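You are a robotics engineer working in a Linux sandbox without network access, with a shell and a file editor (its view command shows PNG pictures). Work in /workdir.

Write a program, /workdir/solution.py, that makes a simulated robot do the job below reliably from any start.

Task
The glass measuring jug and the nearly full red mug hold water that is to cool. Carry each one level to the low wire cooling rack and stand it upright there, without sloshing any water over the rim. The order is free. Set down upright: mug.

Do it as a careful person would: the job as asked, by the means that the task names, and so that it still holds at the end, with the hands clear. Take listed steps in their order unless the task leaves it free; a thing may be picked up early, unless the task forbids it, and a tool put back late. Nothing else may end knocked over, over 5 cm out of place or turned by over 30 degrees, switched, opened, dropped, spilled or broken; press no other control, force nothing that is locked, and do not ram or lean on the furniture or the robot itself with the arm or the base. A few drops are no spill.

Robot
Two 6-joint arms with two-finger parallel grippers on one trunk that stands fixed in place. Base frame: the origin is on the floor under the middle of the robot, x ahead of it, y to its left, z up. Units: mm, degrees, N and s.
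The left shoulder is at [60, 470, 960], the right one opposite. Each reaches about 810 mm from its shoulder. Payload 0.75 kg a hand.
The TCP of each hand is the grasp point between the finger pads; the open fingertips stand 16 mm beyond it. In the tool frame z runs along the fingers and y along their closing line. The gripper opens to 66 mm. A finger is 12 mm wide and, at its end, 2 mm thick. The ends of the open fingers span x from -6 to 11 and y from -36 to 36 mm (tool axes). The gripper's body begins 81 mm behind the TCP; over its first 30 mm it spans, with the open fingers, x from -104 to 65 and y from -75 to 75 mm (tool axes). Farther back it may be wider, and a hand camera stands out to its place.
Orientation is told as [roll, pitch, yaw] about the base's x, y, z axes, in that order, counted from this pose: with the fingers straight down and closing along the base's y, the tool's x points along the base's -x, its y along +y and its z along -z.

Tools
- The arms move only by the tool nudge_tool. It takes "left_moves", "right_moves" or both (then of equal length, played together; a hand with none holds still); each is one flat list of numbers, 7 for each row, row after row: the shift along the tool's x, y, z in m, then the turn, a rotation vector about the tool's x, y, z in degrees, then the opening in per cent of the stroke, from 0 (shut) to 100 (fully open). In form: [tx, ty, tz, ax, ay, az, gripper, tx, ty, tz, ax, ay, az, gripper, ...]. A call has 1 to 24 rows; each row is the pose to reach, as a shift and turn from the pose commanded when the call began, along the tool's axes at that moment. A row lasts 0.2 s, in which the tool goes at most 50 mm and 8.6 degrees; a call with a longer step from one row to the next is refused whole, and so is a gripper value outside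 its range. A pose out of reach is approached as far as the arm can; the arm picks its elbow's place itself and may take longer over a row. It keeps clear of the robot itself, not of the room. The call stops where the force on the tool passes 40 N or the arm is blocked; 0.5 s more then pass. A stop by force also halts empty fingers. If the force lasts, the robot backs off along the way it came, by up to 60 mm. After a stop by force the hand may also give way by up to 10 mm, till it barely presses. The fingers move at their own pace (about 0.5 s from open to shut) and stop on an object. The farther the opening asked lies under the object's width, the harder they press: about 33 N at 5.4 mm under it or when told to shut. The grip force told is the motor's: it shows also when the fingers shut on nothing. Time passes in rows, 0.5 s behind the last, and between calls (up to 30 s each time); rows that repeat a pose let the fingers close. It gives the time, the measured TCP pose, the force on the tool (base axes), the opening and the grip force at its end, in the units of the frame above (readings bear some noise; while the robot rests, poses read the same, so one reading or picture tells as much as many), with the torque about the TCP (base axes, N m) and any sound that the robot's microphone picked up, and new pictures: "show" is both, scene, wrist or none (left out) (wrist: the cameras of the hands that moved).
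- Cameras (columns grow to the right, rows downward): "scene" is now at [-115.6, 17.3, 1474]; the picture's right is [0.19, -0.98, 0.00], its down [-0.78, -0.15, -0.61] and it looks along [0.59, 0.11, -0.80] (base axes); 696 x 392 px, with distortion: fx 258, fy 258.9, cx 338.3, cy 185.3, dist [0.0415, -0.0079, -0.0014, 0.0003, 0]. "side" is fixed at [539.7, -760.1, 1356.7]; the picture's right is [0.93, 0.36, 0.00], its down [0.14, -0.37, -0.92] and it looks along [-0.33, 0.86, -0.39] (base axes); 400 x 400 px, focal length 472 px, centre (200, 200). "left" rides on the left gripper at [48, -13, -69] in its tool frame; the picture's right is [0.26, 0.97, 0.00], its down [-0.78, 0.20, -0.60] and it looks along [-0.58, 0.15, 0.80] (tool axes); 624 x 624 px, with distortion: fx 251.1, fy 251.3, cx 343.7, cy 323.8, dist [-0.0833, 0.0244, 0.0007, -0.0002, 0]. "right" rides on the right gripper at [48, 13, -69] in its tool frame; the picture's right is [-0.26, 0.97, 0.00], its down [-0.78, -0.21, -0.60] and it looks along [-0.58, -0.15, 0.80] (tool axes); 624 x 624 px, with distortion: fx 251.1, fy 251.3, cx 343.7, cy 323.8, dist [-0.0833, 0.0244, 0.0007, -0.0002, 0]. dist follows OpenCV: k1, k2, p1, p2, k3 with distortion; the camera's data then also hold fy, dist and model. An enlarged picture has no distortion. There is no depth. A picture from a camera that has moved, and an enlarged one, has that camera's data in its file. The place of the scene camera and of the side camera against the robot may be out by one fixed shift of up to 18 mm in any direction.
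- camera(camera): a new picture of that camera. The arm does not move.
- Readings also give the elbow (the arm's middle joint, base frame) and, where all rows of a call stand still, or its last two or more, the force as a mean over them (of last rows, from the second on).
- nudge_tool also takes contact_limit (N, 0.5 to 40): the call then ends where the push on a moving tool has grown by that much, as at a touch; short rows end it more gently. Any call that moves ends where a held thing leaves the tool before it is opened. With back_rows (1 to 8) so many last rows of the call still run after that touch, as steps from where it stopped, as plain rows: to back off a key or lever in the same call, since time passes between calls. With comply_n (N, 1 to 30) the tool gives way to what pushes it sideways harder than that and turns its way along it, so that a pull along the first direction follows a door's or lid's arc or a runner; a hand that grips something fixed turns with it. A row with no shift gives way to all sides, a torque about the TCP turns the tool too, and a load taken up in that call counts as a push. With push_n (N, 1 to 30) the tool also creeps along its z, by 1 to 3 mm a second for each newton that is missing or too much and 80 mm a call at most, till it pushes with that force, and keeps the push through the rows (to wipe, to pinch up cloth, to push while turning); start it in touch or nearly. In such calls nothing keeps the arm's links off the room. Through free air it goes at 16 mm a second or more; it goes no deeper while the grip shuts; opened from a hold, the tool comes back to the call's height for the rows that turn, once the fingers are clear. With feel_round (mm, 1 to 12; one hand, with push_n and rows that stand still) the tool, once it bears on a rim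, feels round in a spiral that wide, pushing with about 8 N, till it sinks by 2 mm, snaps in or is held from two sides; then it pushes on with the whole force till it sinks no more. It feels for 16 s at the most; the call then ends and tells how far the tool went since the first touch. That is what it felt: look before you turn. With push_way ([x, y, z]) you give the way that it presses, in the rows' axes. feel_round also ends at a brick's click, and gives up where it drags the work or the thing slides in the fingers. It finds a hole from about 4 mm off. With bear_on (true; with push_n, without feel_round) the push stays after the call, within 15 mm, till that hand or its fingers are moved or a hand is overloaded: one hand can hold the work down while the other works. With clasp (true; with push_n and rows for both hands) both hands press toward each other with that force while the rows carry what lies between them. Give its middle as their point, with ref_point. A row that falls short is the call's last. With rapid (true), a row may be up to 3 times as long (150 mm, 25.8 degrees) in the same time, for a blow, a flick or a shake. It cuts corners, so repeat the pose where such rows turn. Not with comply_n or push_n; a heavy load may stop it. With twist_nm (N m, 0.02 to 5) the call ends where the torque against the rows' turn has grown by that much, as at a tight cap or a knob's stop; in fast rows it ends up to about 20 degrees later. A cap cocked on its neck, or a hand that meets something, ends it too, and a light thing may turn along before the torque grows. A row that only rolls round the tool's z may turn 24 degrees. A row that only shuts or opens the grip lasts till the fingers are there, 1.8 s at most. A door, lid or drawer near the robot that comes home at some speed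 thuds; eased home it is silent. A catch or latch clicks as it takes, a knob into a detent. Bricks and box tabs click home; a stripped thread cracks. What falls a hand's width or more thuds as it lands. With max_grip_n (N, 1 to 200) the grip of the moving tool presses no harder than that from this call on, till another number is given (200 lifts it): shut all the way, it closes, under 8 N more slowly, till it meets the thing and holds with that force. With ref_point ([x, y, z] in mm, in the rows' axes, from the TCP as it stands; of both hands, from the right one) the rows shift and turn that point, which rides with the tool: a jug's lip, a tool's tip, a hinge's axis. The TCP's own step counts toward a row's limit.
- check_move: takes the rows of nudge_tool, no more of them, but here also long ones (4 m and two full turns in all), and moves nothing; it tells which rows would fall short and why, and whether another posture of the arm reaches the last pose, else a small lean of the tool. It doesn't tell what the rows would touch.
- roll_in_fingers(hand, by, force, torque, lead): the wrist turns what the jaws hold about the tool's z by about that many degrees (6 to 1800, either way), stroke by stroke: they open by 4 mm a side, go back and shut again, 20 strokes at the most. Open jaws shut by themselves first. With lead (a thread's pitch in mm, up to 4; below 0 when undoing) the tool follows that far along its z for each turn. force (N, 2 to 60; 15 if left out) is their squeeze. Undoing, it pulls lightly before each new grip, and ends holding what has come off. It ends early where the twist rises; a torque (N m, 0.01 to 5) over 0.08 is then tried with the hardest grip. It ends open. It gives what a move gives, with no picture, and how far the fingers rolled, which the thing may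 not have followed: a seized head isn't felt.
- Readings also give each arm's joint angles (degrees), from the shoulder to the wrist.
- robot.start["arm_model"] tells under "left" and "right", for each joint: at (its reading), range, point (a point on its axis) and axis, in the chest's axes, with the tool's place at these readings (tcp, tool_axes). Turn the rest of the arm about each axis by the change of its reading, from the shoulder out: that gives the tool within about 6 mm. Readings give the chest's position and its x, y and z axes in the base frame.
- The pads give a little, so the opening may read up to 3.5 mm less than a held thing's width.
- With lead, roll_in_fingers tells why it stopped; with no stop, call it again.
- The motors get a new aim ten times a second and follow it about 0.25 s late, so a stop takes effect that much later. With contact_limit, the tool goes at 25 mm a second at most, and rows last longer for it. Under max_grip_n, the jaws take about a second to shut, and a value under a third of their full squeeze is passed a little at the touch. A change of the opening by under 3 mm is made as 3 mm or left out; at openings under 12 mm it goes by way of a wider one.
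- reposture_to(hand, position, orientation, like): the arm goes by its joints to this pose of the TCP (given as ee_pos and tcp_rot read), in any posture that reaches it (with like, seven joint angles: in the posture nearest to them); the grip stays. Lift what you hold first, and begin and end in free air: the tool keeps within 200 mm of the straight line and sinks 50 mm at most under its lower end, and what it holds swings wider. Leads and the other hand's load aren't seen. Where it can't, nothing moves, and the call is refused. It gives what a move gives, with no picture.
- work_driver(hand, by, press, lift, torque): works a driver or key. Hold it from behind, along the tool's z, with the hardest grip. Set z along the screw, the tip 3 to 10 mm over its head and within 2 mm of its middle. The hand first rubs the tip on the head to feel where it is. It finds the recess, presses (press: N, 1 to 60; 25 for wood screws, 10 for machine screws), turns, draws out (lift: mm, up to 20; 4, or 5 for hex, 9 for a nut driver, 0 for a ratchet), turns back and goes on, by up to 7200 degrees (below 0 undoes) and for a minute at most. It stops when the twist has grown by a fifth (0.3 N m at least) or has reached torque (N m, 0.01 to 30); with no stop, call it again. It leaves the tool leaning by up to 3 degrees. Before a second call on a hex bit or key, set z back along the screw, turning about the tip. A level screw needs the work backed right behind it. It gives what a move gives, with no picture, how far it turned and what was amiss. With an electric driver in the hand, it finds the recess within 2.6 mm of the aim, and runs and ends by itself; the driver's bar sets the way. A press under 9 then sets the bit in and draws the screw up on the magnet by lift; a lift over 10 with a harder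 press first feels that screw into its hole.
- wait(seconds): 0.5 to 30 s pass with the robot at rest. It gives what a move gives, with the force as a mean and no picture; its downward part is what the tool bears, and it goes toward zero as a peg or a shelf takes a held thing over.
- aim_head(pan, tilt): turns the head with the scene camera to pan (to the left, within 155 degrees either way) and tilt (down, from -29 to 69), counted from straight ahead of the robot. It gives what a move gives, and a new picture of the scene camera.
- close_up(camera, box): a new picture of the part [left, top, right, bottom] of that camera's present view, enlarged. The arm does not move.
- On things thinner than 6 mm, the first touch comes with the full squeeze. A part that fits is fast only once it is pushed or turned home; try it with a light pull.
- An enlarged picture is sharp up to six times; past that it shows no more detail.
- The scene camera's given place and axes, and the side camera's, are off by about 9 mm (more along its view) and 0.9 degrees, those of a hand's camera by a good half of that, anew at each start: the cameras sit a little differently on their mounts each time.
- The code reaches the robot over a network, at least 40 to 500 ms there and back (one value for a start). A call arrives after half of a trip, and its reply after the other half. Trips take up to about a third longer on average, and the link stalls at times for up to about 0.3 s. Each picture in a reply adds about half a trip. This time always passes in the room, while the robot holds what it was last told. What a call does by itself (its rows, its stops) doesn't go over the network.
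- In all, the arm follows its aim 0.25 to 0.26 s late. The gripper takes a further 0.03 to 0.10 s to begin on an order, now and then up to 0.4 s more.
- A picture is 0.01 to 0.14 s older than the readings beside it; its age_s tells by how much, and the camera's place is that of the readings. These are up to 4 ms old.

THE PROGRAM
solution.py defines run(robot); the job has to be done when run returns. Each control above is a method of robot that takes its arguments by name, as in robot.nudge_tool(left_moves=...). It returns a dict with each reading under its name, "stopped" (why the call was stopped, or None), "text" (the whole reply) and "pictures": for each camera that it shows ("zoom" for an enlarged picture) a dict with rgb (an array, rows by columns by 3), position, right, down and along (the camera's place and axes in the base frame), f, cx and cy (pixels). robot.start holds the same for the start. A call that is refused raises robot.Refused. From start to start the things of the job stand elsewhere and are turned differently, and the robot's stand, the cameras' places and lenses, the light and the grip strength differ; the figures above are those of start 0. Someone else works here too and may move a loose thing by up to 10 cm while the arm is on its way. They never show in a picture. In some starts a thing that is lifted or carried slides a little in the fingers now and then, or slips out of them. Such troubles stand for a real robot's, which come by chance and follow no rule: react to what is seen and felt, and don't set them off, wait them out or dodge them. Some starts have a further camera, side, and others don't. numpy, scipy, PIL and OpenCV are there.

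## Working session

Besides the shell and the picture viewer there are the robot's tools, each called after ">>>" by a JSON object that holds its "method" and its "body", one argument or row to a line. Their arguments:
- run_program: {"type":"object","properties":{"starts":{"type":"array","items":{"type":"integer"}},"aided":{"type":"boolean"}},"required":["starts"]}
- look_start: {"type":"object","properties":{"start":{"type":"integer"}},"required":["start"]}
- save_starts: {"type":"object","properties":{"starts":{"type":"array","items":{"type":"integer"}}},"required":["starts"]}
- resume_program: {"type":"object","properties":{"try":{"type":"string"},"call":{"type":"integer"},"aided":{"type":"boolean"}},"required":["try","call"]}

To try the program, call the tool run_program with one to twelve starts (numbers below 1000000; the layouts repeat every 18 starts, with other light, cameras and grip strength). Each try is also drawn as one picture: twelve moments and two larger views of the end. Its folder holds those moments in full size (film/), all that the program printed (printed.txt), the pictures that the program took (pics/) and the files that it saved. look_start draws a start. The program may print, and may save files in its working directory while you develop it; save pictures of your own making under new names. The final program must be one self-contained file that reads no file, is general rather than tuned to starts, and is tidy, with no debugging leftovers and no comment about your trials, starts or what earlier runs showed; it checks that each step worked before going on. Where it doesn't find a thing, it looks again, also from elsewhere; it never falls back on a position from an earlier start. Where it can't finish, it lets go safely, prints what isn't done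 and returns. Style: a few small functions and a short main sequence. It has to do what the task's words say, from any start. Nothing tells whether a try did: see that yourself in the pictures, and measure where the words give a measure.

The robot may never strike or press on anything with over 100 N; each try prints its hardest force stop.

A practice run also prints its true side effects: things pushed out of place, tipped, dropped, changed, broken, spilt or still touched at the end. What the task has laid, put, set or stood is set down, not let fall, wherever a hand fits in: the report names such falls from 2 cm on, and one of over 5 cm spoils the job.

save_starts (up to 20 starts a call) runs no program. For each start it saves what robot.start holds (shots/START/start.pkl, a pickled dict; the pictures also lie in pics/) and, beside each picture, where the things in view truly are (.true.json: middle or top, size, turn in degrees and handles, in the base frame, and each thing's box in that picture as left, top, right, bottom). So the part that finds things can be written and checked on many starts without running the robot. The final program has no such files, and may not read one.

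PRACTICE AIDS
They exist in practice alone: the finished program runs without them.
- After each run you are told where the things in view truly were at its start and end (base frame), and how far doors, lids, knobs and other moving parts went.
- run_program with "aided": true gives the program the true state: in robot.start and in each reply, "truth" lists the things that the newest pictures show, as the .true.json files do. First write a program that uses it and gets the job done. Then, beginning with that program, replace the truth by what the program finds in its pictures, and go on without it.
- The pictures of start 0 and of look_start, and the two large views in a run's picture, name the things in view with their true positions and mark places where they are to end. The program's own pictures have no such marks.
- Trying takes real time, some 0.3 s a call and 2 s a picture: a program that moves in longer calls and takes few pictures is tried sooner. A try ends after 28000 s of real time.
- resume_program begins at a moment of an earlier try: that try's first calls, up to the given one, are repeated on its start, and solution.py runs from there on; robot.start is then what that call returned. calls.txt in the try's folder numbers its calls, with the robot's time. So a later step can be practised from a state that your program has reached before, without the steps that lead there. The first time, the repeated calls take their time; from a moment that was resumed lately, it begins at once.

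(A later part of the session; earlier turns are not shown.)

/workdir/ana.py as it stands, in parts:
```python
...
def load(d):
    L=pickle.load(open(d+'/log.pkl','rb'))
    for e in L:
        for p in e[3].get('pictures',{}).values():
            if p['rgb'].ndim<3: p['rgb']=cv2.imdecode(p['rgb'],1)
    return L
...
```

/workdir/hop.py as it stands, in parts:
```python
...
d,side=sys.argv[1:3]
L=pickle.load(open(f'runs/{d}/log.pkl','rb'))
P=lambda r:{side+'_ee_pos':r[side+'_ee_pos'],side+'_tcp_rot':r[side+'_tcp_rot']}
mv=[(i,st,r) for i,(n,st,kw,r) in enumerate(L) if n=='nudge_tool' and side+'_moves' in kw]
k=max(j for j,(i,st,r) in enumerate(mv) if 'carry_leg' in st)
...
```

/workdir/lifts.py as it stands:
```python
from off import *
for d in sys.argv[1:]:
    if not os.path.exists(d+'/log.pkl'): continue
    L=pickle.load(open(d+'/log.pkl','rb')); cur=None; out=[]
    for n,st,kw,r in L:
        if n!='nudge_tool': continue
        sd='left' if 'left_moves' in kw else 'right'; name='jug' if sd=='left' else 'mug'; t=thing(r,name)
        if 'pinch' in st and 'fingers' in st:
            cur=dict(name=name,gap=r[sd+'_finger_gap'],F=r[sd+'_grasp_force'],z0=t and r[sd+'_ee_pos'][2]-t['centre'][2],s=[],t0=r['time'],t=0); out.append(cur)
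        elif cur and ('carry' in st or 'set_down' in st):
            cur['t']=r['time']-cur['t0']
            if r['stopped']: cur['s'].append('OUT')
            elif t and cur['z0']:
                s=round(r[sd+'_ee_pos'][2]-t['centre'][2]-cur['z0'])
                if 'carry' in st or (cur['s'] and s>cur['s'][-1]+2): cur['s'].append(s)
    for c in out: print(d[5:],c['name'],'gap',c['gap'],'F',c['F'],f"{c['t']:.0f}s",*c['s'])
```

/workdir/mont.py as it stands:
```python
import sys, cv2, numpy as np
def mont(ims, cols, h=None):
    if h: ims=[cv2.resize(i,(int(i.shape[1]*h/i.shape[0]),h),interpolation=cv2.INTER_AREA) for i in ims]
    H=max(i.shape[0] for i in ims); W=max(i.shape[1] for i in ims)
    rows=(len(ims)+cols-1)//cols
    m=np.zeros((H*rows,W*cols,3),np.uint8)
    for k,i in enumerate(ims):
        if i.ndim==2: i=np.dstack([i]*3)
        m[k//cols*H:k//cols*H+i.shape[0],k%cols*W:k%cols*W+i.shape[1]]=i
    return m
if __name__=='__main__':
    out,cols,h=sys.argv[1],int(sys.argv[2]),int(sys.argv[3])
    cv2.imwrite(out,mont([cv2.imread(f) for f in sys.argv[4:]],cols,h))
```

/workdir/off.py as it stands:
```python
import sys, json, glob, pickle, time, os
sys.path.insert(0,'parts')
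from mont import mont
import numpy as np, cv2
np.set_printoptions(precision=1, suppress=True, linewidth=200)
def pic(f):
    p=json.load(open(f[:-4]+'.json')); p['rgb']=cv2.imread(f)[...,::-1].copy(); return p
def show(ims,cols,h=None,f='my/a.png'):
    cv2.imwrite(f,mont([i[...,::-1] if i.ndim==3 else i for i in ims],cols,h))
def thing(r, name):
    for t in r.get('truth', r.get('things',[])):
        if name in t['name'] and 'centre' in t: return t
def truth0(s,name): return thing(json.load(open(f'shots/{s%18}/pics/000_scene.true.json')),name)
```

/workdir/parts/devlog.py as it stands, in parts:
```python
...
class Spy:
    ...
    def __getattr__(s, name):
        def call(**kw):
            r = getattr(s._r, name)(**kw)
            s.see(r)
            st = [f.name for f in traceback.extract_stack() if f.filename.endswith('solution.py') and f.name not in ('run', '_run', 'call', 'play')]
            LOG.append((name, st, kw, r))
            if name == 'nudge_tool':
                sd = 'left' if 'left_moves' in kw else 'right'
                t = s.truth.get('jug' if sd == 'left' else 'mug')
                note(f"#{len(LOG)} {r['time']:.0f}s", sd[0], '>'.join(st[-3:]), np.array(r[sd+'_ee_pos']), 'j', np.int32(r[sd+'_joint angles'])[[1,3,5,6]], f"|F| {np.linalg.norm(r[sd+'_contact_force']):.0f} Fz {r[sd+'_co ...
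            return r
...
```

>>> {"method": "resume_program", "body": {
  "try": "034_start211",
  "call": 76,
  "aided": true
}}

```text
start 211: the program ran to its end; ended at 139 s after 2 calls; force stops 0; side effects: mug is still touched; picture: runs/035_start211/film.png
truly, at the start (base frame, mm): glass measuring jug middle [425.0, 399.0, 965.0], turned 107.0 degrees; cooling rack top [383.0, 66.0, 928.0], turned 97.0 degrees; mug middle [310.0, -273.0, 957.0], turned -56.0 degrees; cooling rack middle [383.0, 66.0, 919.0], turned 97.0 degrees
truly, at the end (base frame, mm): glass measuring jug middle [343.0, 158.0, 983.0], turned 86.0 degrees; cooling rack top [383.0, 66.0, 928.0], turned 96.0 degrees; mug middle [380.0, -50.0, 985.0], turned -59.0 degrees; cooling rack middle [383.0, 66.0, 919.0], turned 96.0 degrees; clear bowl cover middle [710.0, 591.0, 1142.0], turned -90.0 degrees; stand mixer whisk middle [710.0, 597.0, 1314.0], turned to 0.0 degrees (shut 0.0, open 360.0); steel mixer bowl middle [718.0, 566.0, 1029.0], turned -71.0 degrees
truly, parts that move: near left burner knob turns from 0 (shut) to 200 (open) degrees: 0 at the start, 0 to 0 on the way, 0 at the end; stand mixer speed dial turns from 0 (shut) to 180 (open) degrees: 0 at the start, 0 to 0 on the way, 0 at the end; stand mixer whisk turns from 0 (shut) to 360 (open) degrees: 0 at the start, 0 to 0 on the way, 0 at the end
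trial 130,1.5,99,12,0 rows 9 F 28 [380.0, -50.0, 985.0] tilt 2
```

```bash
cd /workdir && python3 hop.py 034_start211 right 130,1.5,0,12,0 130,1.5,1,12,0 130,1.5,2,12,0 130,1.5,3,12,0 130,1.5,4,12,0 130,1.5,5,12,0 130,1.5,6,12,0 130,1.5,7,12,0 130,1.5,8,12,0
```

```text
resume at call 76
```

>>> {"method": "resume_program", "body": {
  "try": "034_start211",
  "call": 76,
  "aided": true
}}

```text
start 211: the program ran to its end; ended at 143 s after 5 calls; force stops 0; side effects: none; picture: runs/036_start211/film.png
truly, at the start (base frame, mm): glass measuring jug middle [425.0, 399.0, 965.0], turned 107.0 degrees; cooling rack top [383.0, 66.0, 928.0], turned 97.0 degrees; mug middle [310.0, -273.0, 957.0], turned -56.0 degrees; cooling rack middle [383.0, 66.0, 919.0], turned 97.0 degrees
truly, at the end (base frame, mm): glass measuring jug middle [343.0, 158.0, 983.0], turned 86.0 degrees; cooling rack top [383.0, 66.0, 928.0], turned 96.0 degrees; mug middle [324.0, -235.0, 957.0], turned -55.0 degrees; cooling rack middle [383.0, 66.0, 919.0], turned 96.0 degrees; clear bowl cover middle [710.0, 591.0, 1142.0], turned -90.0 degrees; stand mixer whisk middle [710.0, 597.0, 1314.0], turned to 0.0 degrees (shut 0.0, open 360.0); steel mixer bowl middle [718.0, 566.0, 1029.0], turned -71.0 degrees
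truly, parts that move: stand mixer whisk turns from 0 (shut) to 360 (open) degrees: 0 at the start, 0 to 0 on the way, 0 at the end
trial 130,1.5,0,12,0 rows 9 F 23 [324.0, -235.0, 957.0] tilt 0 [324.0, -235.0, 957.0] tilt 0
```

>>> {"method": "resume_program", "body": {
  "try": "034_start211",
  "call": 76,
  "aided": true
}}

```text
start 211: the program ran to its end; ended at 143 s after 5 calls; force stops 0; side effects: spilled 26 ml or g; something was spilt; picture: runs/037_start211/film.png
truly, at the start (base frame, mm): glass measuring jug middle [425.0, 399.0, 965.0], turned 107.0 degrees; cooling rack top [383.0, 66.0, 928.0], turned 97.0 degrees; mug middle [310.0, -273.0, 957.0], turned -56.0 degrees; cooling rack middle [383.0, 66.0, 919.0], turned 97.0 degrees
truly, at the end (base frame, mm): glass measuring jug middle [343.0, 158.0, 983.0], turned 86.0 degrees; cooling rack top [383.0, 66.0, 928.0], turned 96.0 degrees; mug middle [330.0, -233.0, 957.0], turned -59.0 degrees; cooling rack middle [383.0, 66.0, 919.0], turned 96.0 degrees; clear bowl cover middle [710.0, 591.0, 1142.0], turned -90.0 degrees; stand mixer whisk middle [710.0, 597.0, 1314.0], turned to 0.0 degrees (shut 0.0, open 360.0); steel mixer bowl middle [718.0, 566.0, 1029.0], turned -71.0 degrees
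truly, parts that move: stand mixer whisk turns from 0 (shut) to 360 (open) degrees: 0 at the start, 0 to 0 on the way, 0 at the end
trial 130,1.5,1,12,0 rows 9 F 23 [330.0, -233.0, 957.0] tilt 0 [330.0, -233.0, 957.0] tilt 0
```

>>> {"method": "resume_program", "body": {
  "try": "034_start211",
  "call": 76,
  "aided": true
}}

```text
start 211: the program ran to its end; ended at 143 s after 5 calls; force stops 0; side effects: spilled 46 ml or g; something was spilt; picture: runs/038_start211/film.png
truly, at the start (base frame, mm): glass measuring jug middle [425.0, 399.0, 965.0], turned 107.0 degrees; cooling rack top [383.0, 66.0, 928.0], turned 97.0 degrees; mug middle [310.0, -273.0, 957.0], turned -56.0 degrees; cooling rack middle [383.0, 66.0, 919.0], turned 97.0 degrees
truly, at the end (base frame, mm): glass measuring jug middle [343.0, 158.0, 983.0], turned 86.0 degrees; cooling rack top [383.0, 66.0, 928.0], turned 96.0 degrees; mug middle [336.0, -218.0, 957.0], turned -56.0 degrees; cooling rack middle [383.0, 66.0, 919.0], turned 96.0 degrees; clear bowl cover middle [710.0, 591.0, 1142.0], turned -90.0 degrees; stand mixer whisk middle [710.0, 597.0, 1314.0], turned to 0.0 degrees (shut 0.0, open 360.0); steel mixer bowl middle [718.0, 566.0, 1029.0], turned -71.0 degrees
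truly, parts that move: stand mixer whisk turns from 0 (shut) to 360 (open) degrees: 0 at the start, 0 to 0 on the way, 0 at the end
trial 130,1.5,2,12,0 rows 9 F 22 [336.0, -218.0, 957.0] tilt 0 [336.0, -218.0, 957.0] tilt 0
```

>>> {"method": "resume_program", "body": {
  "try": "034_start211",
  "call": 76,
  "aided": true
}}

```text
start 211: the program ran to its end; ended at 143 s after 5 calls; force stops 0; side effects: mug tipped; spilled 266 ml or g; something was spilt; mug was let fall 4 cm into its place; picture: runs/039_start211/film.png
truly, at the start (base frame, mm): glass measuring jug middle [425.0, 399.0, 965.0], turned 107.0 degrees; cooling rack top [383.0, 66.0, 928.0], turned 97.0 degrees; mug middle [310.0, -273.0, 957.0], turned -56.0 degrees; cooling rack middle [383.0, 66.0, 919.0], turned 97.0 degrees
truly, at the end (base frame, mm): glass measuring jug middle [342.0, 158.0, 983.0], turned 86.0 degrees; cooling rack top [383.0, 66.0, 928.0], turned 97.0 degrees; mug middle [404.0, -201.0, 941.0], turned -80.0 degrees; cooling rack middle [383.0, 66.0, 919.0], turned 97.0 degrees; clear bowl cover middle [710.0, 591.0, 1142.0], turned -90.0 degrees; stand mixer whisk middle [710.0, 597.0, 1314.0], turned to 0.0 degrees (shut 0.0, open 360.0); steel mixer bowl middle [718.0, 566.0, 1029.0], turned -71.0 degrees
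truly, parts that move: stand mixer whisk turns from 0 (shut) to 360 (open) degrees: 0 at the start, 0 to 0 on the way, 0 at the end
trial 130,1.5,3,12,0 rows 9 F 22 [404.0, -201.0, 941.0] tilt 89 [404.0, -201.0, 941.0] tilt 89
```

>>> {"method": "resume_program", "body": {
  "try": "034_start211",
  "call": 76,
  "aided": true
}}

```text
start 211: the program ran to its end; ended at 143 s after 5 calls; force stops 0; side effects: mug tipped; spilled 269 ml or g; something was spilt; mug was let fall 2 cm into its place; picture: runs/040_start211/film.png
truly, at the start (base frame, mm): glass measuring jug middle [425.0, 399.0, 965.0], turned 107.0 degrees; cooling rack top [383.0, 66.0, 928.0], turned 97.0 degrees; mug middle [310.0, -273.0, 957.0], turned -56.0 degrees; cooling rack middle [383.0, 66.0, 919.0], turned 97.0 degrees
truly, at the end (base frame, mm): glass measuring jug middle [343.0, 158.0, 983.0], turned 86.0 degrees; cooling rack top [383.0, 66.0, 928.0], turned 96.0 degrees; mug middle [312.0, -216.0, 941.0], turned -17.0 degrees; cooling rack middle [383.0, 66.0, 919.0], turned 96.0 degrees; clear bowl cover middle [710.0, 591.0, 1142.0], turned -90.0 degrees; stand mixer whisk middle [710.0, 597.0, 1314.0], turned to 0.0 degrees (shut 0.0, open 360.0); steel mixer bowl middle [718.0, 566.0, 1029.0], turned -71.0 degrees
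truly, parts that move: stand mixer whisk turns from 0 (shut) to 360 (open) degrees: 0 at the start, 0 to 0 on the way, 0 at the end
trial 130,1.5,4,12,0 rows 9 F 22 [312.0, -216.0, 941.0] tilt 89 [312.0, -216.0, 941.0] tilt 89
```

>>> {"method": "resume_program", "body": {
  "try": "034_start211",
  "call": 76,
  "aided": true
}}

```text
start 211: the program ran to its end; ended at 143 s after 5 calls; force stops 0; side effects: none; picture: runs/041_start211/film.png
truly, at the start (base frame, mm): glass measuring jug middle [425.0, 399.0, 965.0], turned 107.0 degrees; cooling rack top [383.0, 66.0, 928.0], turned 97.0 degrees; mug middle [310.0, -273.0, 957.0], turned -56.0 degrees; cooling rack middle [383.0, 66.0, 919.0], turned 97.0 degrees
truly, at the end (base frame, mm): glass measuring jug middle [343.0, 158.0, 983.0], turned 86.0 degrees; cooling rack top [383.0, 66.0, 928.0], turned 96.0 degrees; mug middle [358.0, -145.0, 975.0], turned -58.0 degrees; cooling rack middle [383.0, 66.0, 919.0], turned 96.0 degrees; clear bowl cover middle [710.0, 591.0, 1142.0], turned -90.0 degrees; stand mixer whisk middle [710.0, 597.0, 1314.0], turned to 0.0 degrees (shut 0.0, open 360.0); steel mixer bowl middle [718.0, 566.0, 1029.0], turned -71.0 degrees
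truly, parts that move: stand mixer whisk turns from 0 (shut) to 360 (open) degrees: 0 at the start, 0 to 0 on the way, 0 at the end
trial 130,1.5,5,12,0 rows 9 F 22 [358.0, -145.0, 975.0] tilt 0 [358.0, -145.0, 975.0] tilt 0
```

>>> {"method": "resume_program", "body": {
  "try": "034_start211",
  "call": 76,
  "aided": true
}}

```text
start 211: the program ran to its end; ended at 143 s after 5 calls; force stops 0; side effects: none; picture: runs/042_start211/film.png
truly, at the start (base frame, mm): glass measuring jug middle [425.0, 399.0, 965.0], turned 107.0 degrees; cooling rack top [383.0, 66.0, 928.0], turned 97.0 degrees; mug middle [310.0, -273.0, 957.0], turned -56.0 degrees; cooling rack middle [383.0, 66.0, 919.0], turned 97.0 degrees
truly, at the end (base frame, mm): glass measuring jug middle [343.0, 158.0, 983.0], turned 86.0 degrees; cooling rack top [383.0, 66.0, 928.0], turned 96.0 degrees; mug middle [366.0, -112.0, 975.0], turned -56.0 degrees; cooling rack middle [383.0, 66.0, 919.0], turned 96.0 degrees; clear bowl cover middle [710.0, 591.0, 1142.0], turned -90.0 degrees; stand mixer whisk middle [710.0, 597.0, 1314.0], turned to 0.0 degrees (shut 0.0, open 360.0); steel mixer bowl middle [718.0, 566.0, 1029.0], turned -71.0 degrees
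truly, parts that move: stand mixer whisk turns from 0 (shut) to 360 (open) degrees: 0 at the start, 0 to 0 on the way, 0 at the end
trial 130,1.5,6,12,0 rows 9 F 22 [366.0, -112.0, 975.0] tilt 0 [366.0, -112.0, 975.0] tilt 0
```

>>> {"method": "resume_program", "body": {
  "try": "034_start211",
  "call": 76,
  "aided": true
}}

```text
start 211: the program ran to its end; ended at 143 s after 5 calls; force stops 0; side effects: none; picture: runs/043_start211/film.png
truly, at the start (base frame, mm): glass measuring jug middle [425.0, 399.0, 965.0], turned 107.0 degrees; cooling rack top [383.0, 66.0, 928.0], turned 97.0 degrees; mug middle [310.0, -273.0, 957.0], turned -56.0 degrees; cooling rack middle [383.0, 66.0, 919.0], turned 97.0 degrees
truly, at the end (base frame, mm): glass measuring jug middle [343.0, 158.0, 983.0], turned 86.0 degrees; cooling rack top [383.0, 66.0, 928.0], turned 96.0 degrees; mug middle [373.0, -80.0, 975.0], turned -56.0 degrees; cooling rack middle [383.0, 66.0, 919.0], turned 96.0 degrees; clear bowl cover middle [710.0, 591.0, 1142.0], turned -90.0 degrees; stand mixer whisk middle [710.0, 597.0, 1314.0], turned to 0.0 degrees (shut 0.0, open 360.0); steel mixer bowl middle [718.0, 566.0, 1029.0], turned -71.0 degrees
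truly, parts that move: stand mixer whisk turns from 0 (shut) to 360 (open) degrees: 0 at the start, 0 to 0 on the way, 0 at the end
trial 130,1.5,7,12,0 rows 9 F 22 [373.0, -80.0, 975.0] tilt 0 [373.0, -80.0, 975.0] tilt 0
```

>>> {"method": "resume_program", "body": {
  "try": "034_start211",
  "call": 76,
  "aided": true
}}

```text
start 211: the program ran to its end; ended at 144 s after 5 calls; force stops 0; side effects: none; picture: runs/044_start211/film.png
truly, at the start (base frame, mm): glass measuring jug middle [425.0, 399.0, 965.0], turned 107.0 degrees; cooling rack top [383.0, 66.0, 928.0], turned 97.0 degrees; mug middle [310.0, -273.0, 957.0], turned -56.0 degrees; cooling rack middle [383.0, 66.0, 919.0], turned 97.0 degrees
truly, at the end (base frame, mm): glass measuring jug middle [343.0, 158.0, 983.0], turned 86.0 degrees; cooling rack top [383.0, 66.0, 928.0], turned 96.0 degrees; mug middle [380.0, -63.0, 975.0], turned -57.0 degrees; cooling rack middle [383.0, 66.0, 919.0], turned 96.0 degrees; clear bowl cover middle [710.0, 591.0, 1142.0], turned -90.0 degrees; stand mixer whisk middle [710.0, 597.0, 1314.0], turned to 0.0 degrees (shut 0.0, open 360.0); steel mixer bowl middle [718.0, 566.0, 1029.0], turned -71.0 degrees
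truly, parts that move: stand mixer whisk turns from 0 (shut) to 360 (open) degrees: 0 at the start, 0 to 0 on the way, 0 at the end
trial 130,1.5,8,12,0 rows 9 F 23 [380.0, -63.0, 975.0] tilt 0 [380.0, -63.0, 975.0] tilt 0
```

```bash
cd /workdir && cat > t_cross.py <<'E'
from off import *
for d in sys.argv[1:]:
    L=pickle.load(open(d+'/log.pkl','rb')); out=[]
    for side in ('left','right'):
        mv=[(st,r) for n,st,kw,r in L if n=='nudge_tool' and side+'_moves' in kw]
        k=max(j for j,(st,r) in enumerate(mv) if 'carry' in st)
        z0=[r for st,r in mv[:k] if 'pinch' in st][-1][side+'_ee_pos'][2]
        a,b=mv[k-1][1],mv[k][1]; nm='jug' if side=='left' else 'mug'; ta,tb=thing(a,nm),thing(b,nm); c0=965 if nm=='jug' else 957
        out.append('%s d %3.0f yaw %4.0f F %2.0f read %2.0f>%2.0f true %2.0f>%2.0f tilt %d>%d'%(nm,np.linalg.norm(np.subtract(b[side+'_ee_pos'],a[side+'_ee_pos'])),(b[side+'_tcp_rot'][2]-a[side+'_tcp_rot'][2]+180)%360-180,np.linalg.norm(b[side+'_contact_force']),a[side+'_ee_pos'][2]-z0,b[side+'_ee_pos'][2]-z0,ta['centre'][2]-c0,tb['centre'][2]-c0,ta['tilt'],tb['tilt']))
    print(d[5:].ljust(13),' | '.join(out))
E
python3 t_cross.py runs/034_* runs/027_* runs/016_* runs/018_*; python3 hop.py 034_start204 left 150,1.5,1,12,0 150,1.5,2,12,0 150,1.5,3,12,0 150,1.5,4,12,0 150,1.5,5,12,0 60,4,3,12,0 60,4,6,12,0 60,4,9,12,0
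```

```text
034_start204  jug d 180 yaw    1 F 22 read 11>30 true 12>26 tilt 2>5 | mug d 173 yaw   -1 F 25 read 15>27 true 15>28 tilt 1>2
034_start206  jug d 241 yaw  -23 F 23 read 10>37 true 10>38 tilt 0>2 | mug d 193 yaw    0 F 26 read 10>31 true 10>30 tilt 1>2
034_start210  jug d 143 yaw  -42 F 25 read 10>25 true  8>19 tilt 1>2 | mug d 173 yaw    2 F 22 read  9>29 true 10>30 tilt 0>1
034_start211  jug d 183 yaw  -16 F 19 read 13>32 true 15>33 tilt 2>3 | mug d 193 yaw   -1 F 28 read 14>26 true 15>27 tilt 1>2
027_start100  jug d 145 yaw    2 F 15 read 10>38 true 11>21 tilt 2>4 | mug d 207 yaw    0 F 20 read  3>36 true  4>39 tilt 0>2
027_start101  jug d 119 yaw  -59 F 22 read 12>29 true 15>29 tilt 3>2 | mug d 194 yaw    2 F 23 read 12>29 true 12>28 tilt 1>2
027_start102  jug d 126 yaw  -26 F 25 read 10>30 true 12>28 tilt 1>3 | mug d 175 yaw    2 F 23 read  9>30 true  9>31 tilt 1>1
027_start103  jug d 179 yaw    0 F 18 read 10>33 true 11>31 tilt 2>3 | mug d 185 yaw   -2 F 16 read 12>27 true 13>27 tilt 1>1
027_start104  jug d  33 yaw   -3 F 21 read 31>29 true 32>31 tilt 2>2 | mug d 175 yaw   -1 F 27 read 12>29 true 12>29 tilt 1>1
027_start105  jug d 162 yaw    5 F 24 read  9>31 true 12>36 tilt 3>3 | mug d 173 yaw   -2 F 27 read 12>27 true 12>27 tilt 0>1
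027_start106  jug d 186 yaw   -1 F 17 read  8>26 true 10>29 tilt 2>2 | mug d 186 yaw   20 F 28 read 14>23 true 15>21 tilt 1>1
027_start107  jug d 169 yaw    2 F 28 read 11>29 true 12>30 tilt 1>3 | mug d 149 yaw   37 F 29 read 15>27 true 17>27 tilt 2>1
016_start11   jug d 235 yaw   -9 F 22 read 13>32 true 15>35 tilt 2>3 | mug d 185 yaw    1 F 24 read 12>30 true 11>29 tilt 2>2
016_start12   jug d 136 yaw  -46 F 25 read 13>31 true  9>25 tilt 2>3 | mug d 171 yaw   -1 F 22 read 13>30 true 15>31 tilt 2>1
016_start14   jug d 188 yaw    0 F 20 read 14>33 true 15>34 tilt 2>2 | mug d 172 yaw   10 F 26 read 15>26 true 16>26 tilt 1>0
016_start16   jug d 200 yaw   -7 F 18 read 15>30 true 15>30 tilt 1>1 | mug d 181 yaw   15 F 28 read 18>27 true 14>20 tilt 5>4
016_start3    jug d 151 yaw  -33 F 22 read 13>29 true 15>32 tilt 2>2 | mug d 192 yaw    2 F 26 read 11>33 true 12>35 tilt 1>1
016_start7    jug d 178 yaw    1 F 31 read 10>24 true 12>26 tilt 2>2 | mug d 214 yaw    8 F 23 read 12>35 true 13>36 tilt 0>1
018_start1    jug d 174 yaw  -21 F 18 read 11>32 true 11>31 tilt 0>1 | mug d 193 yaw   14 F 29 read 17>33 true 15>30 tilt 5>5
018_start13   jug d 191 yaw  -17 F 19 read 10>32 true 11>33 tilt 2>4 | mug d 200 yaw  -11 F 26 read 11>27 true 12>28 tilt 1>2
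018_start17   jug d 219 yaw   10 F 22 read 14>40 true  4>22 tilt 9>11 | mug d   8 yaw   -1 F 19 read  0> 8 true 19>23 tilt 0>6
resume at call 32
```

>>> {"method": "resume_program", "body": {
  "try": "034_start204",
  "call": 32,
  "aided": true
}}

```text
start 204: the program ran to its end; ended at 67 s after 5 calls; force stops 0; side effects: cooling rack was pushed out of place; picture: runs/045_start204/film.png
truly, at the start (base frame, mm): glass measuring jug middle [390.0, 424.0, 965.0], turned 9.0 degrees; cooling rack top [469.0, 24.0, 928.0], turned 93.0 degrees; mug middle [408.0, -329.0, 957.0], turned -89.0 degrees; cooling rack middle [469.0, 24.0, 919.0], turned 93.0 degrees
truly, at the end (base frame, mm): glass measuring jug middle [422.0, 162.0, 965.0], turned 44.0 degrees; cooling rack top [473.0, -75.0, 928.0], turned 90.0 degrees; mug middle [408.0, -332.0, 957.0], turned -87.0 degrees; cooling rack middle [473.0, -75.0, 919.0], turned 90.0 degrees
truly, parts that move: stand mixer whisk turns from 0 (shut) to 360 (open) degrees: 0 at the start, 0 to 0 on the way, 0 at the end; stand mixer speed dial turns from 0 (shut) to 180 (open) degrees: 0 at the start, 0 to 0 on the way, 0 at the end
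trial 150,1.5,1,12,0 rows 8 F 20 [423.0, 154.0, 971.0] tilt 15 [422.0, 162.0, 965.0] tilt 0
```

>>> {"method": "resume_program", "body": {
  "try": "034_start204",
  "call": 32,
  "aided": true
}}

```text
start 204: the program ran to its end; ended at 66 s after 5 calls; force stops 0; side effects: cooling rack was pushed out of place; picture: runs/046_start204/film.png
truly, at the start (base frame, mm): glass measuring jug middle [390.0, 424.0, 965.0], turned 9.0 degrees; cooling rack top [469.0, 24.0, 928.0], turned 93.0 degrees; mug middle [408.0, -329.0, 957.0], turned -89.0 degrees; cooling rack middle [469.0, 24.0, 919.0], turned 93.0 degrees
truly, at the end (base frame, mm): glass measuring jug middle [431.0, 164.0, 965.0], turned 41.0 degrees; cooling rack top [476.0, -74.0, 928.0], turned 92.0 degrees; mug middle [408.0, -332.0, 957.0], turned -88.0 degrees; cooling rack middle [476.0, -74.0, 919.0], turned 92.0 degrees
trial 150,1.5,2,12,0 rows 8 F 20 [428.0, 156.0, 970.0] tilt 13 [431.0, 164.0, 965.0] tilt 0
```

>>> {"method": "resume_program", "body": {
  "try": "034_start204",
  "call": 32,
  "aided": true
}}

```text
start 204: the program ran to its end; ended at 67 s after 5 calls; force stops 0; side effects: cooling rack was pushed out of place; picture: runs/047_start204/film.png
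truly, at the start (base frame, mm): glass measuring jug middle [390.0, 424.0, 965.0], turned 9.0 degrees; cooling rack top [469.0, 24.0, 928.0], turned 93.0 degrees; mug middle [408.0, -329.0, 957.0], turned -89.0 degrees; cooling rack middle [469.0, 24.0, 919.0], turned 93.0 degrees
truly, at the end (base frame, mm): glass measuring jug middle [429.0, 156.0, 965.0], turned 41.0 degrees; cooling rack top [478.0, -80.0, 928.0], turned 92.0 degrees; mug middle [408.0, -339.0, 957.0], turned -85.0 degrees; cooling rack middle [478.0, -80.0, 919.0], turned 92.0 degrees
trial 150,1.5,3,12,0 rows 8 F 17 [429.0, 152.0, 969.0] tilt 10 [429.0, 156.0, 965.0] tilt 0
```

>>> {"method": "resume_program", "body": {
  "try": "034_start204",
  "call": 32,
  "aided": true
}}

```text
start 204: the program ran to its end; ended at 67 s after 5 calls; force stops 0; side effects: none; picture: runs/048_start204/film.png
truly, at the start (base frame, mm): glass measuring jug middle [390.0, 424.0, 965.0], turned 9.0 degrees; cooling rack top [469.0, 24.0, 928.0], turned 93.0 degrees; mug middle [408.0, -329.0, 957.0], turned -89.0 degrees; cooling rack middle [469.0, 24.0, 919.0], turned 93.0 degrees
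truly, at the end (base frame, mm): glass measuring jug middle [413.0, 139.0, 983.0], turned 12.0 degrees; cooling rack top [469.0, 24.0, 928.0], turned 93.0 degrees; mug middle [408.0, -329.0, 957.0], turned -89.0 degrees; cooling rack middle [469.0, 24.0, 919.0], turned 93.0 degrees
trial 150,1.5,4,12,0 rows 8 F 16 [413.0, 139.0, 983.0] tilt 0 [413.0, 139.0, 983.0] tilt 0
```

>>> {"method": "resume_program", "body": {
  "try": "034_start204",
  "call": 32,
  "aided": true
}}

```text
start 204: the program ran to its end; ended at 67 s after 5 calls; force stops 0; side effects: none; picture: runs/049_start204/film.png
truly, at the start (base frame, mm): glass measuring jug middle [390.0, 424.0, 965.0], turned 9.0 degrees; cooling rack top [469.0, 24.0, 928.0], turned 93.0 degrees; mug middle [408.0, -329.0, 957.0], turned -89.0 degrees; cooling rack middle [469.0, 24.0, 919.0], turned 93.0 degrees
truly, at the end (base frame, mm): glass measuring jug middle [403.0, 132.0, 983.0], turned 6.0 degrees; cooling rack top [469.0, 24.0, 928.0], turned 93.0 degrees; mug middle [408.0, -329.0, 957.0], turned -89.0 degrees; cooling rack middle [469.0, 24.0, 919.0], turned 93.0 degrees
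trial 150,1.5,5,12,0 rows 8 F 17 [403.0, 132.0, 983.0] tilt 0 [403.0, 132.0, 983.0] tilt 0
```

>>> {"method": "resume_program", "body": {
  "try": "034_start204",
  "call": 32,
  "aided": true
}}

```text
start 204: the program ran to its end; ended at 68 s after 5 calls; force stops 0; side effects: cooling rack was pushed out of place; picture: runs/050_start204/film.png
truly, at the start (base frame, mm): glass measuring jug middle [390.0, 424.0, 965.0], turned 9.0 degrees; cooling rack top [469.0, 24.0, 928.0], turned 93.0 degrees; mug middle [408.0, -329.0, 957.0], turned -89.0 degrees; cooling rack middle [469.0, 24.0, 919.0], turned 93.0 degrees
truly, at the end (base frame, mm): glass measuring jug middle [426.0, 162.0, 965.0], turned 43.0 degrees; cooling rack top [481.0, -74.0, 928.0], turned 92.0 degrees; mug middle [408.0, -333.0, 957.0], turned -88.0 degrees; cooling rack middle [481.0, -74.0, 919.0], turned 92.0 degrees
trial 60,4,3,12,0 rows 17 F 21 [424.0, 156.0, 971.0] tilt 13 [426.0, 162.0, 965.0] tilt 0
```

>>> {"method": "resume_program", "body": {
  "try": "034_start204",
  "call": 32,
  "aided": true
}}

```text
start 204: the program ran to its end; ended at 68 s after 5 calls; force stops 0; side effects: cooling rack was pushed out of place; picture: runs/051_start204/film.png
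truly, at the start (base frame, mm): glass measuring jug middle [390.0, 424.0, 965.0], turned 9.0 degrees; cooling rack top [469.0, 24.0, 928.0], turned 93.0 degrees; mug middle [408.0, -329.0, 957.0], turned -89.0 degrees; cooling rack middle [469.0, 24.0, 919.0], turned 93.0 degrees
truly, at the end (base frame, mm): glass measuring jug middle [428.0, 154.0, 965.0], turned 32.0 degrees; cooling rack top [479.0, -85.0, 928.0], turned 90.0 degrees; mug middle [408.0, -341.0, 957.0], turned -85.0 degrees; cooling rack middle [479.0, -85.0, 919.0], turned 90.0 degrees
trial 60,4,6,12,0 rows 17 F 20 [427.0, 153.0, 968.0] tilt 5 [428.0, 154.0, 965.0] tilt 0
```

>>> {"method": "resume_program", "body": {
  "try": "034_start204",
  "call": 32,
  "aided": true
}}

```text
start 204: the program ran to its end; ended at 68 s after 5 calls; force stops 0; side effects: none; picture: runs/052_start204/film.png
truly, at the start (base frame, mm): glass measuring jug middle [390.0, 424.0, 965.0], turned 9.0 degrees; cooling rack top [469.0, 24.0, 928.0], turned 93.0 degrees; mug middle [408.0, -329.0, 957.0], turned -89.0 degrees; cooling rack middle [469.0, 24.0, 919.0], turned 93.0 degrees
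truly, at the end (base frame, mm): glass measuring jug middle [404.0, 134.0, 983.0], turned 10.0 degrees; cooling rack top [469.0, 24.0, 928.0], turned 93.0 degrees; mug middle [408.0, -329.0, 957.0], turned -89.0 degrees; cooling rack middle [469.0, 24.0, 919.0], turned 93.0 degrees
trial 60,4,9,12,0 rows 17 F 18 [404.0, 134.0, 983.0] tilt 0 [404.0, 134.0, 983.0] tilt 0
```

```bash
cd /workdir && python3 hop.py 034_start204 left 150,1.5,0,25,0 150,1.5,1,25,0 150,1.5,2,25,0 150,1.5,3,25,0 150,1.5,4,25,0 150,1.5,5,25,0
```

```text
resume at call 32
```

>>> {"method": "resume_program", "body": {
  "try": "034_start204",
  "call": 32,
  "aided": true
}}

```text
start 204: the program ran to its end; ended at 67 s after 5 calls; force stops 0; side effects: measuring jug tipped; cooling rack was pushed out of place; picture: runs/053_start204/film.png
truly, at the start (base frame, mm): glass measuring jug middle [390.0, 424.0, 965.0], turned 9.0 degrees; cooling rack top [469.0, 24.0, 928.0], turned 93.0 degrees; mug middle [408.0, -329.0, 957.0], turned -89.0 degrees; cooling rack middle [469.0, 24.0, 919.0], turned 93.0 degrees
truly, at the end (base frame, mm): glass measuring jug middle [411.0, 190.0, 969.0], turned 8.0 degrees; cooling rack top [446.0, -33.0, 928.0], turned 84.0 degrees; mug middle [408.0, -329.0, 957.0], turned -89.0 degrees; cooling rack middle [446.0, -33.0, 919.0], turned 84.0 degrees
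trial 150,1.5,0,25,0 rows 8 F 18 [417.0, 187.0, 971.0] tilt 51 [411.0, 190.0, 969.0] tilt 52
```

>>> {"method": "resume_program", "body": {
  "try": "034_start204",
  "call": 32,
  "aided": true
}}

```text
start 204: the program ran to its end; ended at 66 s after 5 calls; force stops 0; side effects: cooling rack was pushed out of place; something was spilt; picture: runs/054_start204/film.png
truly, at the start (base frame, mm): glass measuring jug middle [390.0, 424.0, 965.0], turned 9.0 degrees; cooling rack top [469.0, 24.0, 928.0], turned 93.0 degrees; mug middle [408.0, -329.0, 957.0], turned -89.0 degrees; cooling rack middle [469.0, 24.0, 919.0], turned 93.0 degrees
truly, at the end (base frame, mm): glass measuring jug middle [417.0, 215.0, 965.0], turned 29.0 degrees; cooling rack top [434.0, -43.0, 928.0], turned 80.0 degrees; mug middle [408.0, -329.0, 957.0], turned -89.0 degrees; cooling rack middle [434.0, -43.0, 919.0], turned 80.0 degrees
trial 150,1.5,1,25,0 rows 8 F 14 [423.0, 177.0, 974.0] tilt 37 [417.0, 215.0, 965.0] tilt 0
```

>>> {"method": "resume_program", "body": {
  "try": "034_start204",
  "call": 32,
  "aided": true
}}

```text
start 204: the program ran to its end; ended at 67 s after 5 calls; force stops 0; side effects: measuring jug tipped; cooling rack was pushed out of place; picture: runs/055_start204/film.png
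truly, at the start (base frame, mm): glass measuring jug middle [390.0, 424.0, 965.0], turned 9.0 degrees; cooling rack top [469.0, 24.0, 928.0], turned 93.0 degrees; mug middle [408.0, -329.0, 957.0], turned -89.0 degrees; cooling rack middle [469.0, 24.0, 919.0], turned 93.0 degrees
truly, at the end (base frame, mm): glass measuring jug middle [428.0, 186.0, 969.0], turned 14.0 degrees; cooling rack top [477.0, -33.0, 928.0], turned 93.0 degrees; mug middle [408.0, -329.0, 957.0], turned -89.0 degrees; cooling rack middle [477.0, -33.0, 919.0], turned 93.0 degrees
trial 150,1.5,2,25,0 rows 8 F 17 [428.0, 185.0, 969.0] tilt 51 [428.0, 186.0, 969.0] tilt 51
```

>>> {"method": "resume_program", "body": {
  "try": "034_start204",
  "call": 32,
  "aided": true
}}

```text
start 204: the program ran to its end; ended at 67 s after 5 calls; force stops 0; side effects: measuring jug tipped; cooling rack was pushed out of place; picture: runs/056_start204/film.png
truly, at the start (base frame, mm): glass measuring jug middle [390.0, 424.0, 965.0], turned 9.0 degrees; cooling rack top [469.0, 24.0, 928.0], turned 93.0 degrees; mug middle [408.0, -329.0, 957.0], turned -89.0 degrees; cooling rack middle [469.0, 24.0, 919.0], turned 93.0 degrees
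truly, at the end (base frame, mm): glass measuring jug middle [415.0, 181.0, 970.0], turned 7.0 degrees; cooling rack top [477.0, -38.0, 928.0], turned 93.0 degrees; mug middle [408.0, -329.0, 957.0], turned -89.0 degrees; cooling rack middle [477.0, -38.0, 919.0], turned 93.0 degrees
trial 150,1.5,3,25,0 rows 8 F 16 [422.0, 180.0, 972.0] tilt 49 [415.0, 181.0, 970.0] tilt 49
```

>>> {"method": "resume_program", "body": {
  "try": "034_start204",
  "call": 32,
  "aided": true
}}

```text
start 204: the program ran to its end; ended at 67 s after 5 calls; force stops 0; side effects: none; picture: runs/057_start204/film.png
truly, at the start (base frame, mm): glass measuring jug middle [390.0, 424.0, 965.0], turned 9.0 degrees; cooling rack top [469.0, 24.0, 928.0], turned 93.0 degrees; mug middle [408.0, -329.0, 957.0], turned -89.0 degrees; cooling rack middle [469.0, 24.0, 919.0], turned 93.0 degrees
truly, at the end (base frame, mm): glass measuring jug middle [423.0, 139.0, 983.0], turned 29.0 degrees; cooling rack top [469.0, 24.0, 928.0], turned 93.0 degrees; mug middle [408.0, -329.0, 957.0], turned -89.0 degrees; cooling rack middle [469.0, 24.0, 919.0], turned 93.0 degrees
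trial 150,1.5,4,25,0 rows 8 F 15 [423.0, 140.0, 983.0] tilt 0 [423.0, 139.0, 983.0] tilt 0
```

>>> {"method": "resume_program", "body": {
  "try": "034_start204",
  "call": 32,
  "aided": true
}}

```text
start 204: the program ran to its end; ended at 67 s after 5 calls; force stops 0; side effects: none; picture: runs/058_start204/film.png
truly, at the start (base frame, mm): glass measuring jug middle [390.0, 424.0, 965.0], turned 9.0 degrees; cooling rack top [469.0, 24.0, 928.0], turned 93.0 degrees; mug middle [408.0, -329.0, 957.0], turned -89.0 degrees; cooling rack middle [469.0, 24.0, 919.0], turned 93.0 degrees
truly, at the end (base frame, mm): glass measuring jug middle [420.0, 137.0, 983.0], turned 24.0 degrees; cooling rack top [469.0, 24.0, 928.0], turned 93.0 degrees; mug middle [408.0, -329.0, 957.0], turned -89.0 degrees; cooling rack middle [469.0, 24.0, 919.0], turned 93.0 degrees
trial 150,1.5,5,25,0 rows 8 F 11 [420.0, 137.0, 983.0] tilt 0 [420.0, 137.0, 983.0] tilt 0
```

```bash
cd /workdir && cp parts/core.py solution.py; python3 lifts.py runs/01[4-9]_* runs/027_* runs/034_* | awk '{print $2,$4}' | sort | uniq -c | awk '{printf "%s:%s×%s ",$2,$3,$1}'; echo; python3 lifts.py runs/01[4-9]_* runs/027_* runs/034_* | awk '$4>6.2'; for d in 018_start17 019_start17; do echo $d; grep -B22 -A3 -E "l transfer>pinch>fingers" runs/$d/notes.txt | head -27 | cut -c1-160; done; echo; grep -B14 -A9 -E "r transfer>pinch>fingers" runs/016_start16/notes.txt | cut -c1-160
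```

```text
jug:10.6×1 jug:3.6×4 jug:3.8×1 jug:4.0×2 jug:4.1×1 jug:4.2×3 jug:4.3×3 jug:4.4×4 jug:4.6×1 jug:4.7×1 jug:4.8×5 jug:4.9×4 jug:5.0×4 jug:5.1×4 jug:5.3×2 jug:5.5×1 jug:8.2×1 mug:10.1×1 mug:11.8×1 mug:3.6×4 mug:3.7×3 mug:4.0×4 mug:4.1×2 mug:4.3×4 mug:4.4×1 mug:4.6×2 mug:4.7×1 mug:4.8×3 mug:5.0×3 mug:5.1×3 mug:5.2×3 mug:5.3×4 mug:5.4×5 mug:5.5×3 mug:5.6×1 mug:5.8×2 mug:6.1×3 mug:7.9×1 mug:8.0×1 mug:9.6×3 mug:9.8×1 
014_start16 mug gap 11.8 F 22.6 4s
014_start16 mug gap 9.6 F 22.6 4s
014_start16 mug gap 9.6 F 22.6 4s
014_start16 mug gap 10.1 F 21.3 4s
014_start16 mug gap 9.6 F 22.8 4s
014_start16 mug gap 9.8 F 22.6 4s
014_start9 mug gap 8.0 F 20.9 24s 0 1 0 0 1 1
016_start16 mug gap 7.9 F 23.7 15s 4 5 5 8
018_start17 jug gap 10.6 F 18.7 33s 5 11 14 22
019_start17 jug gap 8.2 F 19.8 33s 4 6 8 11 11
018_start17
#78 177s r attempt>park>move [ 362.6 -133.1 1105.3] j [ 17  59  99 118] |F| 10 Fz -10 gap 32.7  [415. -70. 975.] 84.0 tilt 0
#79 181s r park>settle>move [ 300.1 -544.7 1178.4] j [-16  85 111 -20] |F| 19 Fz -14 gap 65.7  [415. -70. 975.] 84.0 tilt 0
    find_rack kept
    match_vessel jug [559.5 359.3 910. ] 72 0.7
    match_vessel mug [406.6 -79.8 928. ] 80 0.94
    choose_grip -1 lean 40 yaw 88 goal [559.   22.4 928. ] stretch 459 552
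#86 192s l inspect>look_down>move [ 551.6  404.9 1147.6] j [11 64 79 80] |F| 24 Fz -12 gap 66.0  [550. 345. 965.] -111.0 tilt 0
    fit_outline [548.3 330.5 895.6] d [-11.2 -28.8 -14.4] c 0.98
    find_yaw 68
    choose_grip -1 lean 40 yaw 84 goal [559.   22.4 928. ] stretch 450 552
#88 197s l inspect>look_down>move [ 545.6  399.4 1122.7] j [15 63 84 80] |F| 25 Fz -13 gap 66.0  [550. 345. 965.] -111.0 tilt 0
#90 199s l inspect>look_down>move [ 540.9  346.9 1066.2] j [21 61 88 89] |F| 27 Fz -12 gap 66.0  [550. 345. 965.] -111.0 tilt 0
    fit_outline [-3.  -2.  -7.6] d [-3.  -2.  -7.6] c 0.71
    find_up [-1.  -2.1]
    fit_outline [542.9 325.9 906. ] d [-5.4 -4.6 10.4] c 0.98
#93 207s l pinch>settle>move [ 484.   333.1 1047.8] j [10 87 78 74] |F| 23 Fz 5 gap 66.0  [550. 345. 965.] -111.0 tilt 0
    fit_outline [540.3 327.9 902. ] d [-2.6  2.  -4. ] c 0.64
#95 210s l pinch>settle>move [ 483.2  336.1 1023.2] j [10 93 73 69] |F| 9 Fz 8 gap 66.0  [550. 345. 965.] -111.0 tilt 0
    fit_outline [539.9 327.5 902. ] d [-0.4 -0.4  0. ] c 0.68
#97 213s l pinch>settle>move [481.8 337.8 989. ] j [11 97 69 65] |F| 8 Fz 7 gap 66.0  [550. 345. 965.] -111.0 tilt 0
#98 214s l pinch>settle>move [484.7 337.9 988.3] j [12 96 69 65] |F| 17 Fz -2 gap 66.0  [550. 345. 965.] -111.0 tilt 0
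#99 215s l pinch>settle>move [483.5 335.8 986.8] j [12 97 69 65] |F| 19 Fz 3 gap 66.0  [550. 345. 965.] -111.0 tilt 0
#100 218s l transfer>pinch>fingers [482.7 335.1 989.3] j [11 97 69 65] |F| 12 Fz 1 gap 10.6  [543. 356. 969.] -99.0 tilt 7
    fit_outline [536.7 338.1 911.6] d [-3.2 10.6  9.6] c 0.54
#102 221s l carry>settle>move [482.2 336.3 992.7] j [11 96 70 67] |F| 13 Fz -13 gap 9.9  [541. 356. 967.] -99.0 tilt 4
#103 222s l carry>settle>move [483.3 336.1 998.2] j [11 95 71 67] |F| 15 Fz -15 gap 9.6  [540. 354. 967.] -99.0 tilt 6
019_start17
    fit_outline [603.6 347.  888.8] d [ -1.8 -80.4 -12.4] c 0.34
    fit_outline [621.2 404.6 930.2] d [ 16.4 -67.8  10.2] c 0.34
#48 128s l park>settle>move [ 301.8  537.9 1182.4] j [-18  85 109 -16] |F| 14 Fz 8 gap 66.0  [550. 345. 965.] -111.0 tilt 0
    find_rack kept
    match_vessel jug [559.5 359.3 910. ] 72 0.69
    match_vessel mug [ 431.3 -334.4  910. ] 24 0.96
    choose_grip -1 lean 28 yaw 88 goal [469.   24.7 928. ] stretch 463 529
#55 139s l inspect>look_down>move [ 549.5  401.9 1149.7] j [11 64 79 81] |F| 23 Fz -12 gap 66.0  [550. 345. 965.] -111.0 tilt 0
    fit_outline [547.7 330.5 896. ] d [-11.8 -28.8 -14. ] c 0.98
    find_yaw 68
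    choose_grip -1 lean 28 yaw 84 goal [469.   24.7 928. ] stretch 453 529
#57 144s l inspect>look_down>move [ 546.4  398.8 1123.8] j [15 62 85 80] |F| 23 Fz -12 gap 66.0  [550. 345. 965.] -111.0 tilt 0
#59 146s l inspect>look_down>move [ 539.8  348.3 1065.7] j [21 62 88 88] |F| 26 Fz -11 gap 66.0  [550. 345. 965.] -111.0 tilt 0
    fit_outline [-2.8 -1.2 -7.6] d [-2.8 -1.2 -7.6] c 0.72
    find_up [-1.  -2.2]
    fit_outline [543.1 325.3 906. ] d [-4.6 -5.2 10. ] c 0.98
#62 154s l pinch>settle>move [ 484.7  327.6 1049.1] j [ 8 85 75 84] |F| 20 Fz 6 gap 66.0  [550. 345. 965.] -111.0 tilt 0
    fit_outline [542.9 326.3 906.2] d [-0.2  1.   0.2] c 0.76
#64 156s l pinch>settle>move [ 483.9  326.5 1026.8] j [ 8 90 71 81] |F| 16 Fz 5 gap 66.0  [550. 345. 965.] -111.0 tilt 0
    fit_outline [542.1 326.5 906. ] d [-0.8  0.2 -0.2] c 0.74
#66 159s l pinch>settle>move [483.1 329.1 995.4] j [ 9 95 65 78] |F| 8 Fz 8 gap 66.0  [550. 345. 965.] -111.0 tilt 0
#67 160s l pinch>settle>move [484.4 328.6 992. ] j [10 95 65 78] |F| 16 Fz -4 gap 66.0  [550. 345. 965.] -111.0 tilt 0
#68 163s l transfer>pinch>fingers [485.9 328.1 992.6] j [10 94 65 78] |F| 14 Fz -0 gap 8.2  [549. 345. 966.] -111.0 tilt 1
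    fit_outline [538.7 328.5 910.4] d [-3.4  2.   4.4] c 0.60
#70 166s l carry>settle>move [483.9 329.  997.1] j [10 93 67 79] |F| 17 Fz -15 gap 8.6  [546. 345. 966.] -111.0 tilt 2
#71 167s l carry>settle>move [485.3 329.  999.4] j [10 93 67 80] |F| 14 Fz -14 gap 8.6  [546. 346. 967.] -110.0 tilt 4

#51 76s r inspect>look_down>move [ 312.6 -164.9 1136.4] j [  -3   82   83 -136] |F| 14 Fz -7 gap 66.0  [ 308. -159.  957.] 175.0 tilt 0
    fit_outline [ 316.4 -146.9  907.8] d [-32.   -1.   -2.2] c 0.92
    find_yaw 172
    choose_grip -1 lean 36 yaw 192 goal [351.1  68.7 928. ] stretch 356 534
#53 80s r inspect>look_down>move [ 250.1 -169.5 1117.7] j [ -11   94   81 -124] |F| 18 Fz 9 gap 66.0  [ 308. -159.  957.] 175.0 tilt 0
#55 82s r inspect>look_down>move [ 302.9 -161.5 1063.4] j [  -5   99   69 -129] |F| 8 Fz 8 gap 66.0  [ 308. -159.  957.] 175.0 tilt 0
    fit_outline [-0.6  1.6  0.2] d [-0.6  1.6  0.2] c 0.79
    find_up [ 2.  -2.9]
    fit_outline [ 320.8 -156.3  907.4] d [ 4.4 -9.4 -0.4] c 0.97
#58 87s r pinch>settle>move [ 324.4 -192.7 1035.5] j [ -12  115   50 -121] |F| 16 Fz 5 gap 66.0  [ 308. -159.  957.] 175.0 tilt 0
    fit_outline [ 322.  -159.1  906.8] d [ 1.2 -2.8 -0.6] c 0.80
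#60 89s r pinch>settle>move [ 326.4 -196.3 1010.8] j [ -12  120   45 -117] |F| 8 Fz 8 gap 66.0  [ 308. -159.  957.] 175.0 tilt 0
    fit_outline [ 322.2 -159.5  906.2] d [ 0.2 -0.4 -0.6] c 0.77
#62 90s r pinch>settle>move [ 326.8 -196.8  997.3] j [ -11  121   42 -116] |F| 5 Fz 4 gap 66.0  [ 308. -159.  957.] 175.0 tilt 0
#63 94s r transfer>pinch>fingers [ 327.3 -196.7  996.5] j [ -11  121   42 -116] |F| 5 Fz 2 gap 7.9  [ 307. -160.  958.] 177.0 tilt 0
    fit_outline [ 321.2 -160.5  906.4] d [-1.  -1.   0.2] c 0.67
#65 95s r carry>settle>move [ 326.6 -197.1 1001. ] j [ -11  120   44 -118] |F| 16 Fz -16 gap 7.2  [ 309. -162.  958.] 174.0 tilt 3
#66 96s r carry>settle>move [ 326.9 -197.9 1006.5] j [ -11  120   45 -118] |F| 16 Fz -16 gap 6.7  [ 312. -161.  963.] 172.0 tilt 5
    find_rack kept
    fit_outline [ 323.8 -158.7  911.8] d [3.  3.  5.4] c 0.54
#69 99s r transfer>carry>move [ 339.5 -139.3 1014.4] j [  -3  110   45 -122] |F| 18 Fz -10 gap 6.7  [ 321. -104.  971.] 177.0 tilt 5
    find_rack kept
    fit_outline [ 332.1 -100.2  920.5] d [2.  3.4 6.2] c 0.55
#72 104s r transfer>carry>move [ 371.1   38.5 1023.2] j [  26   66   54 -141] |F| 28 Fz -12 gap 6.7  [341.  66. 977.] -168.0 tilt 4
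```

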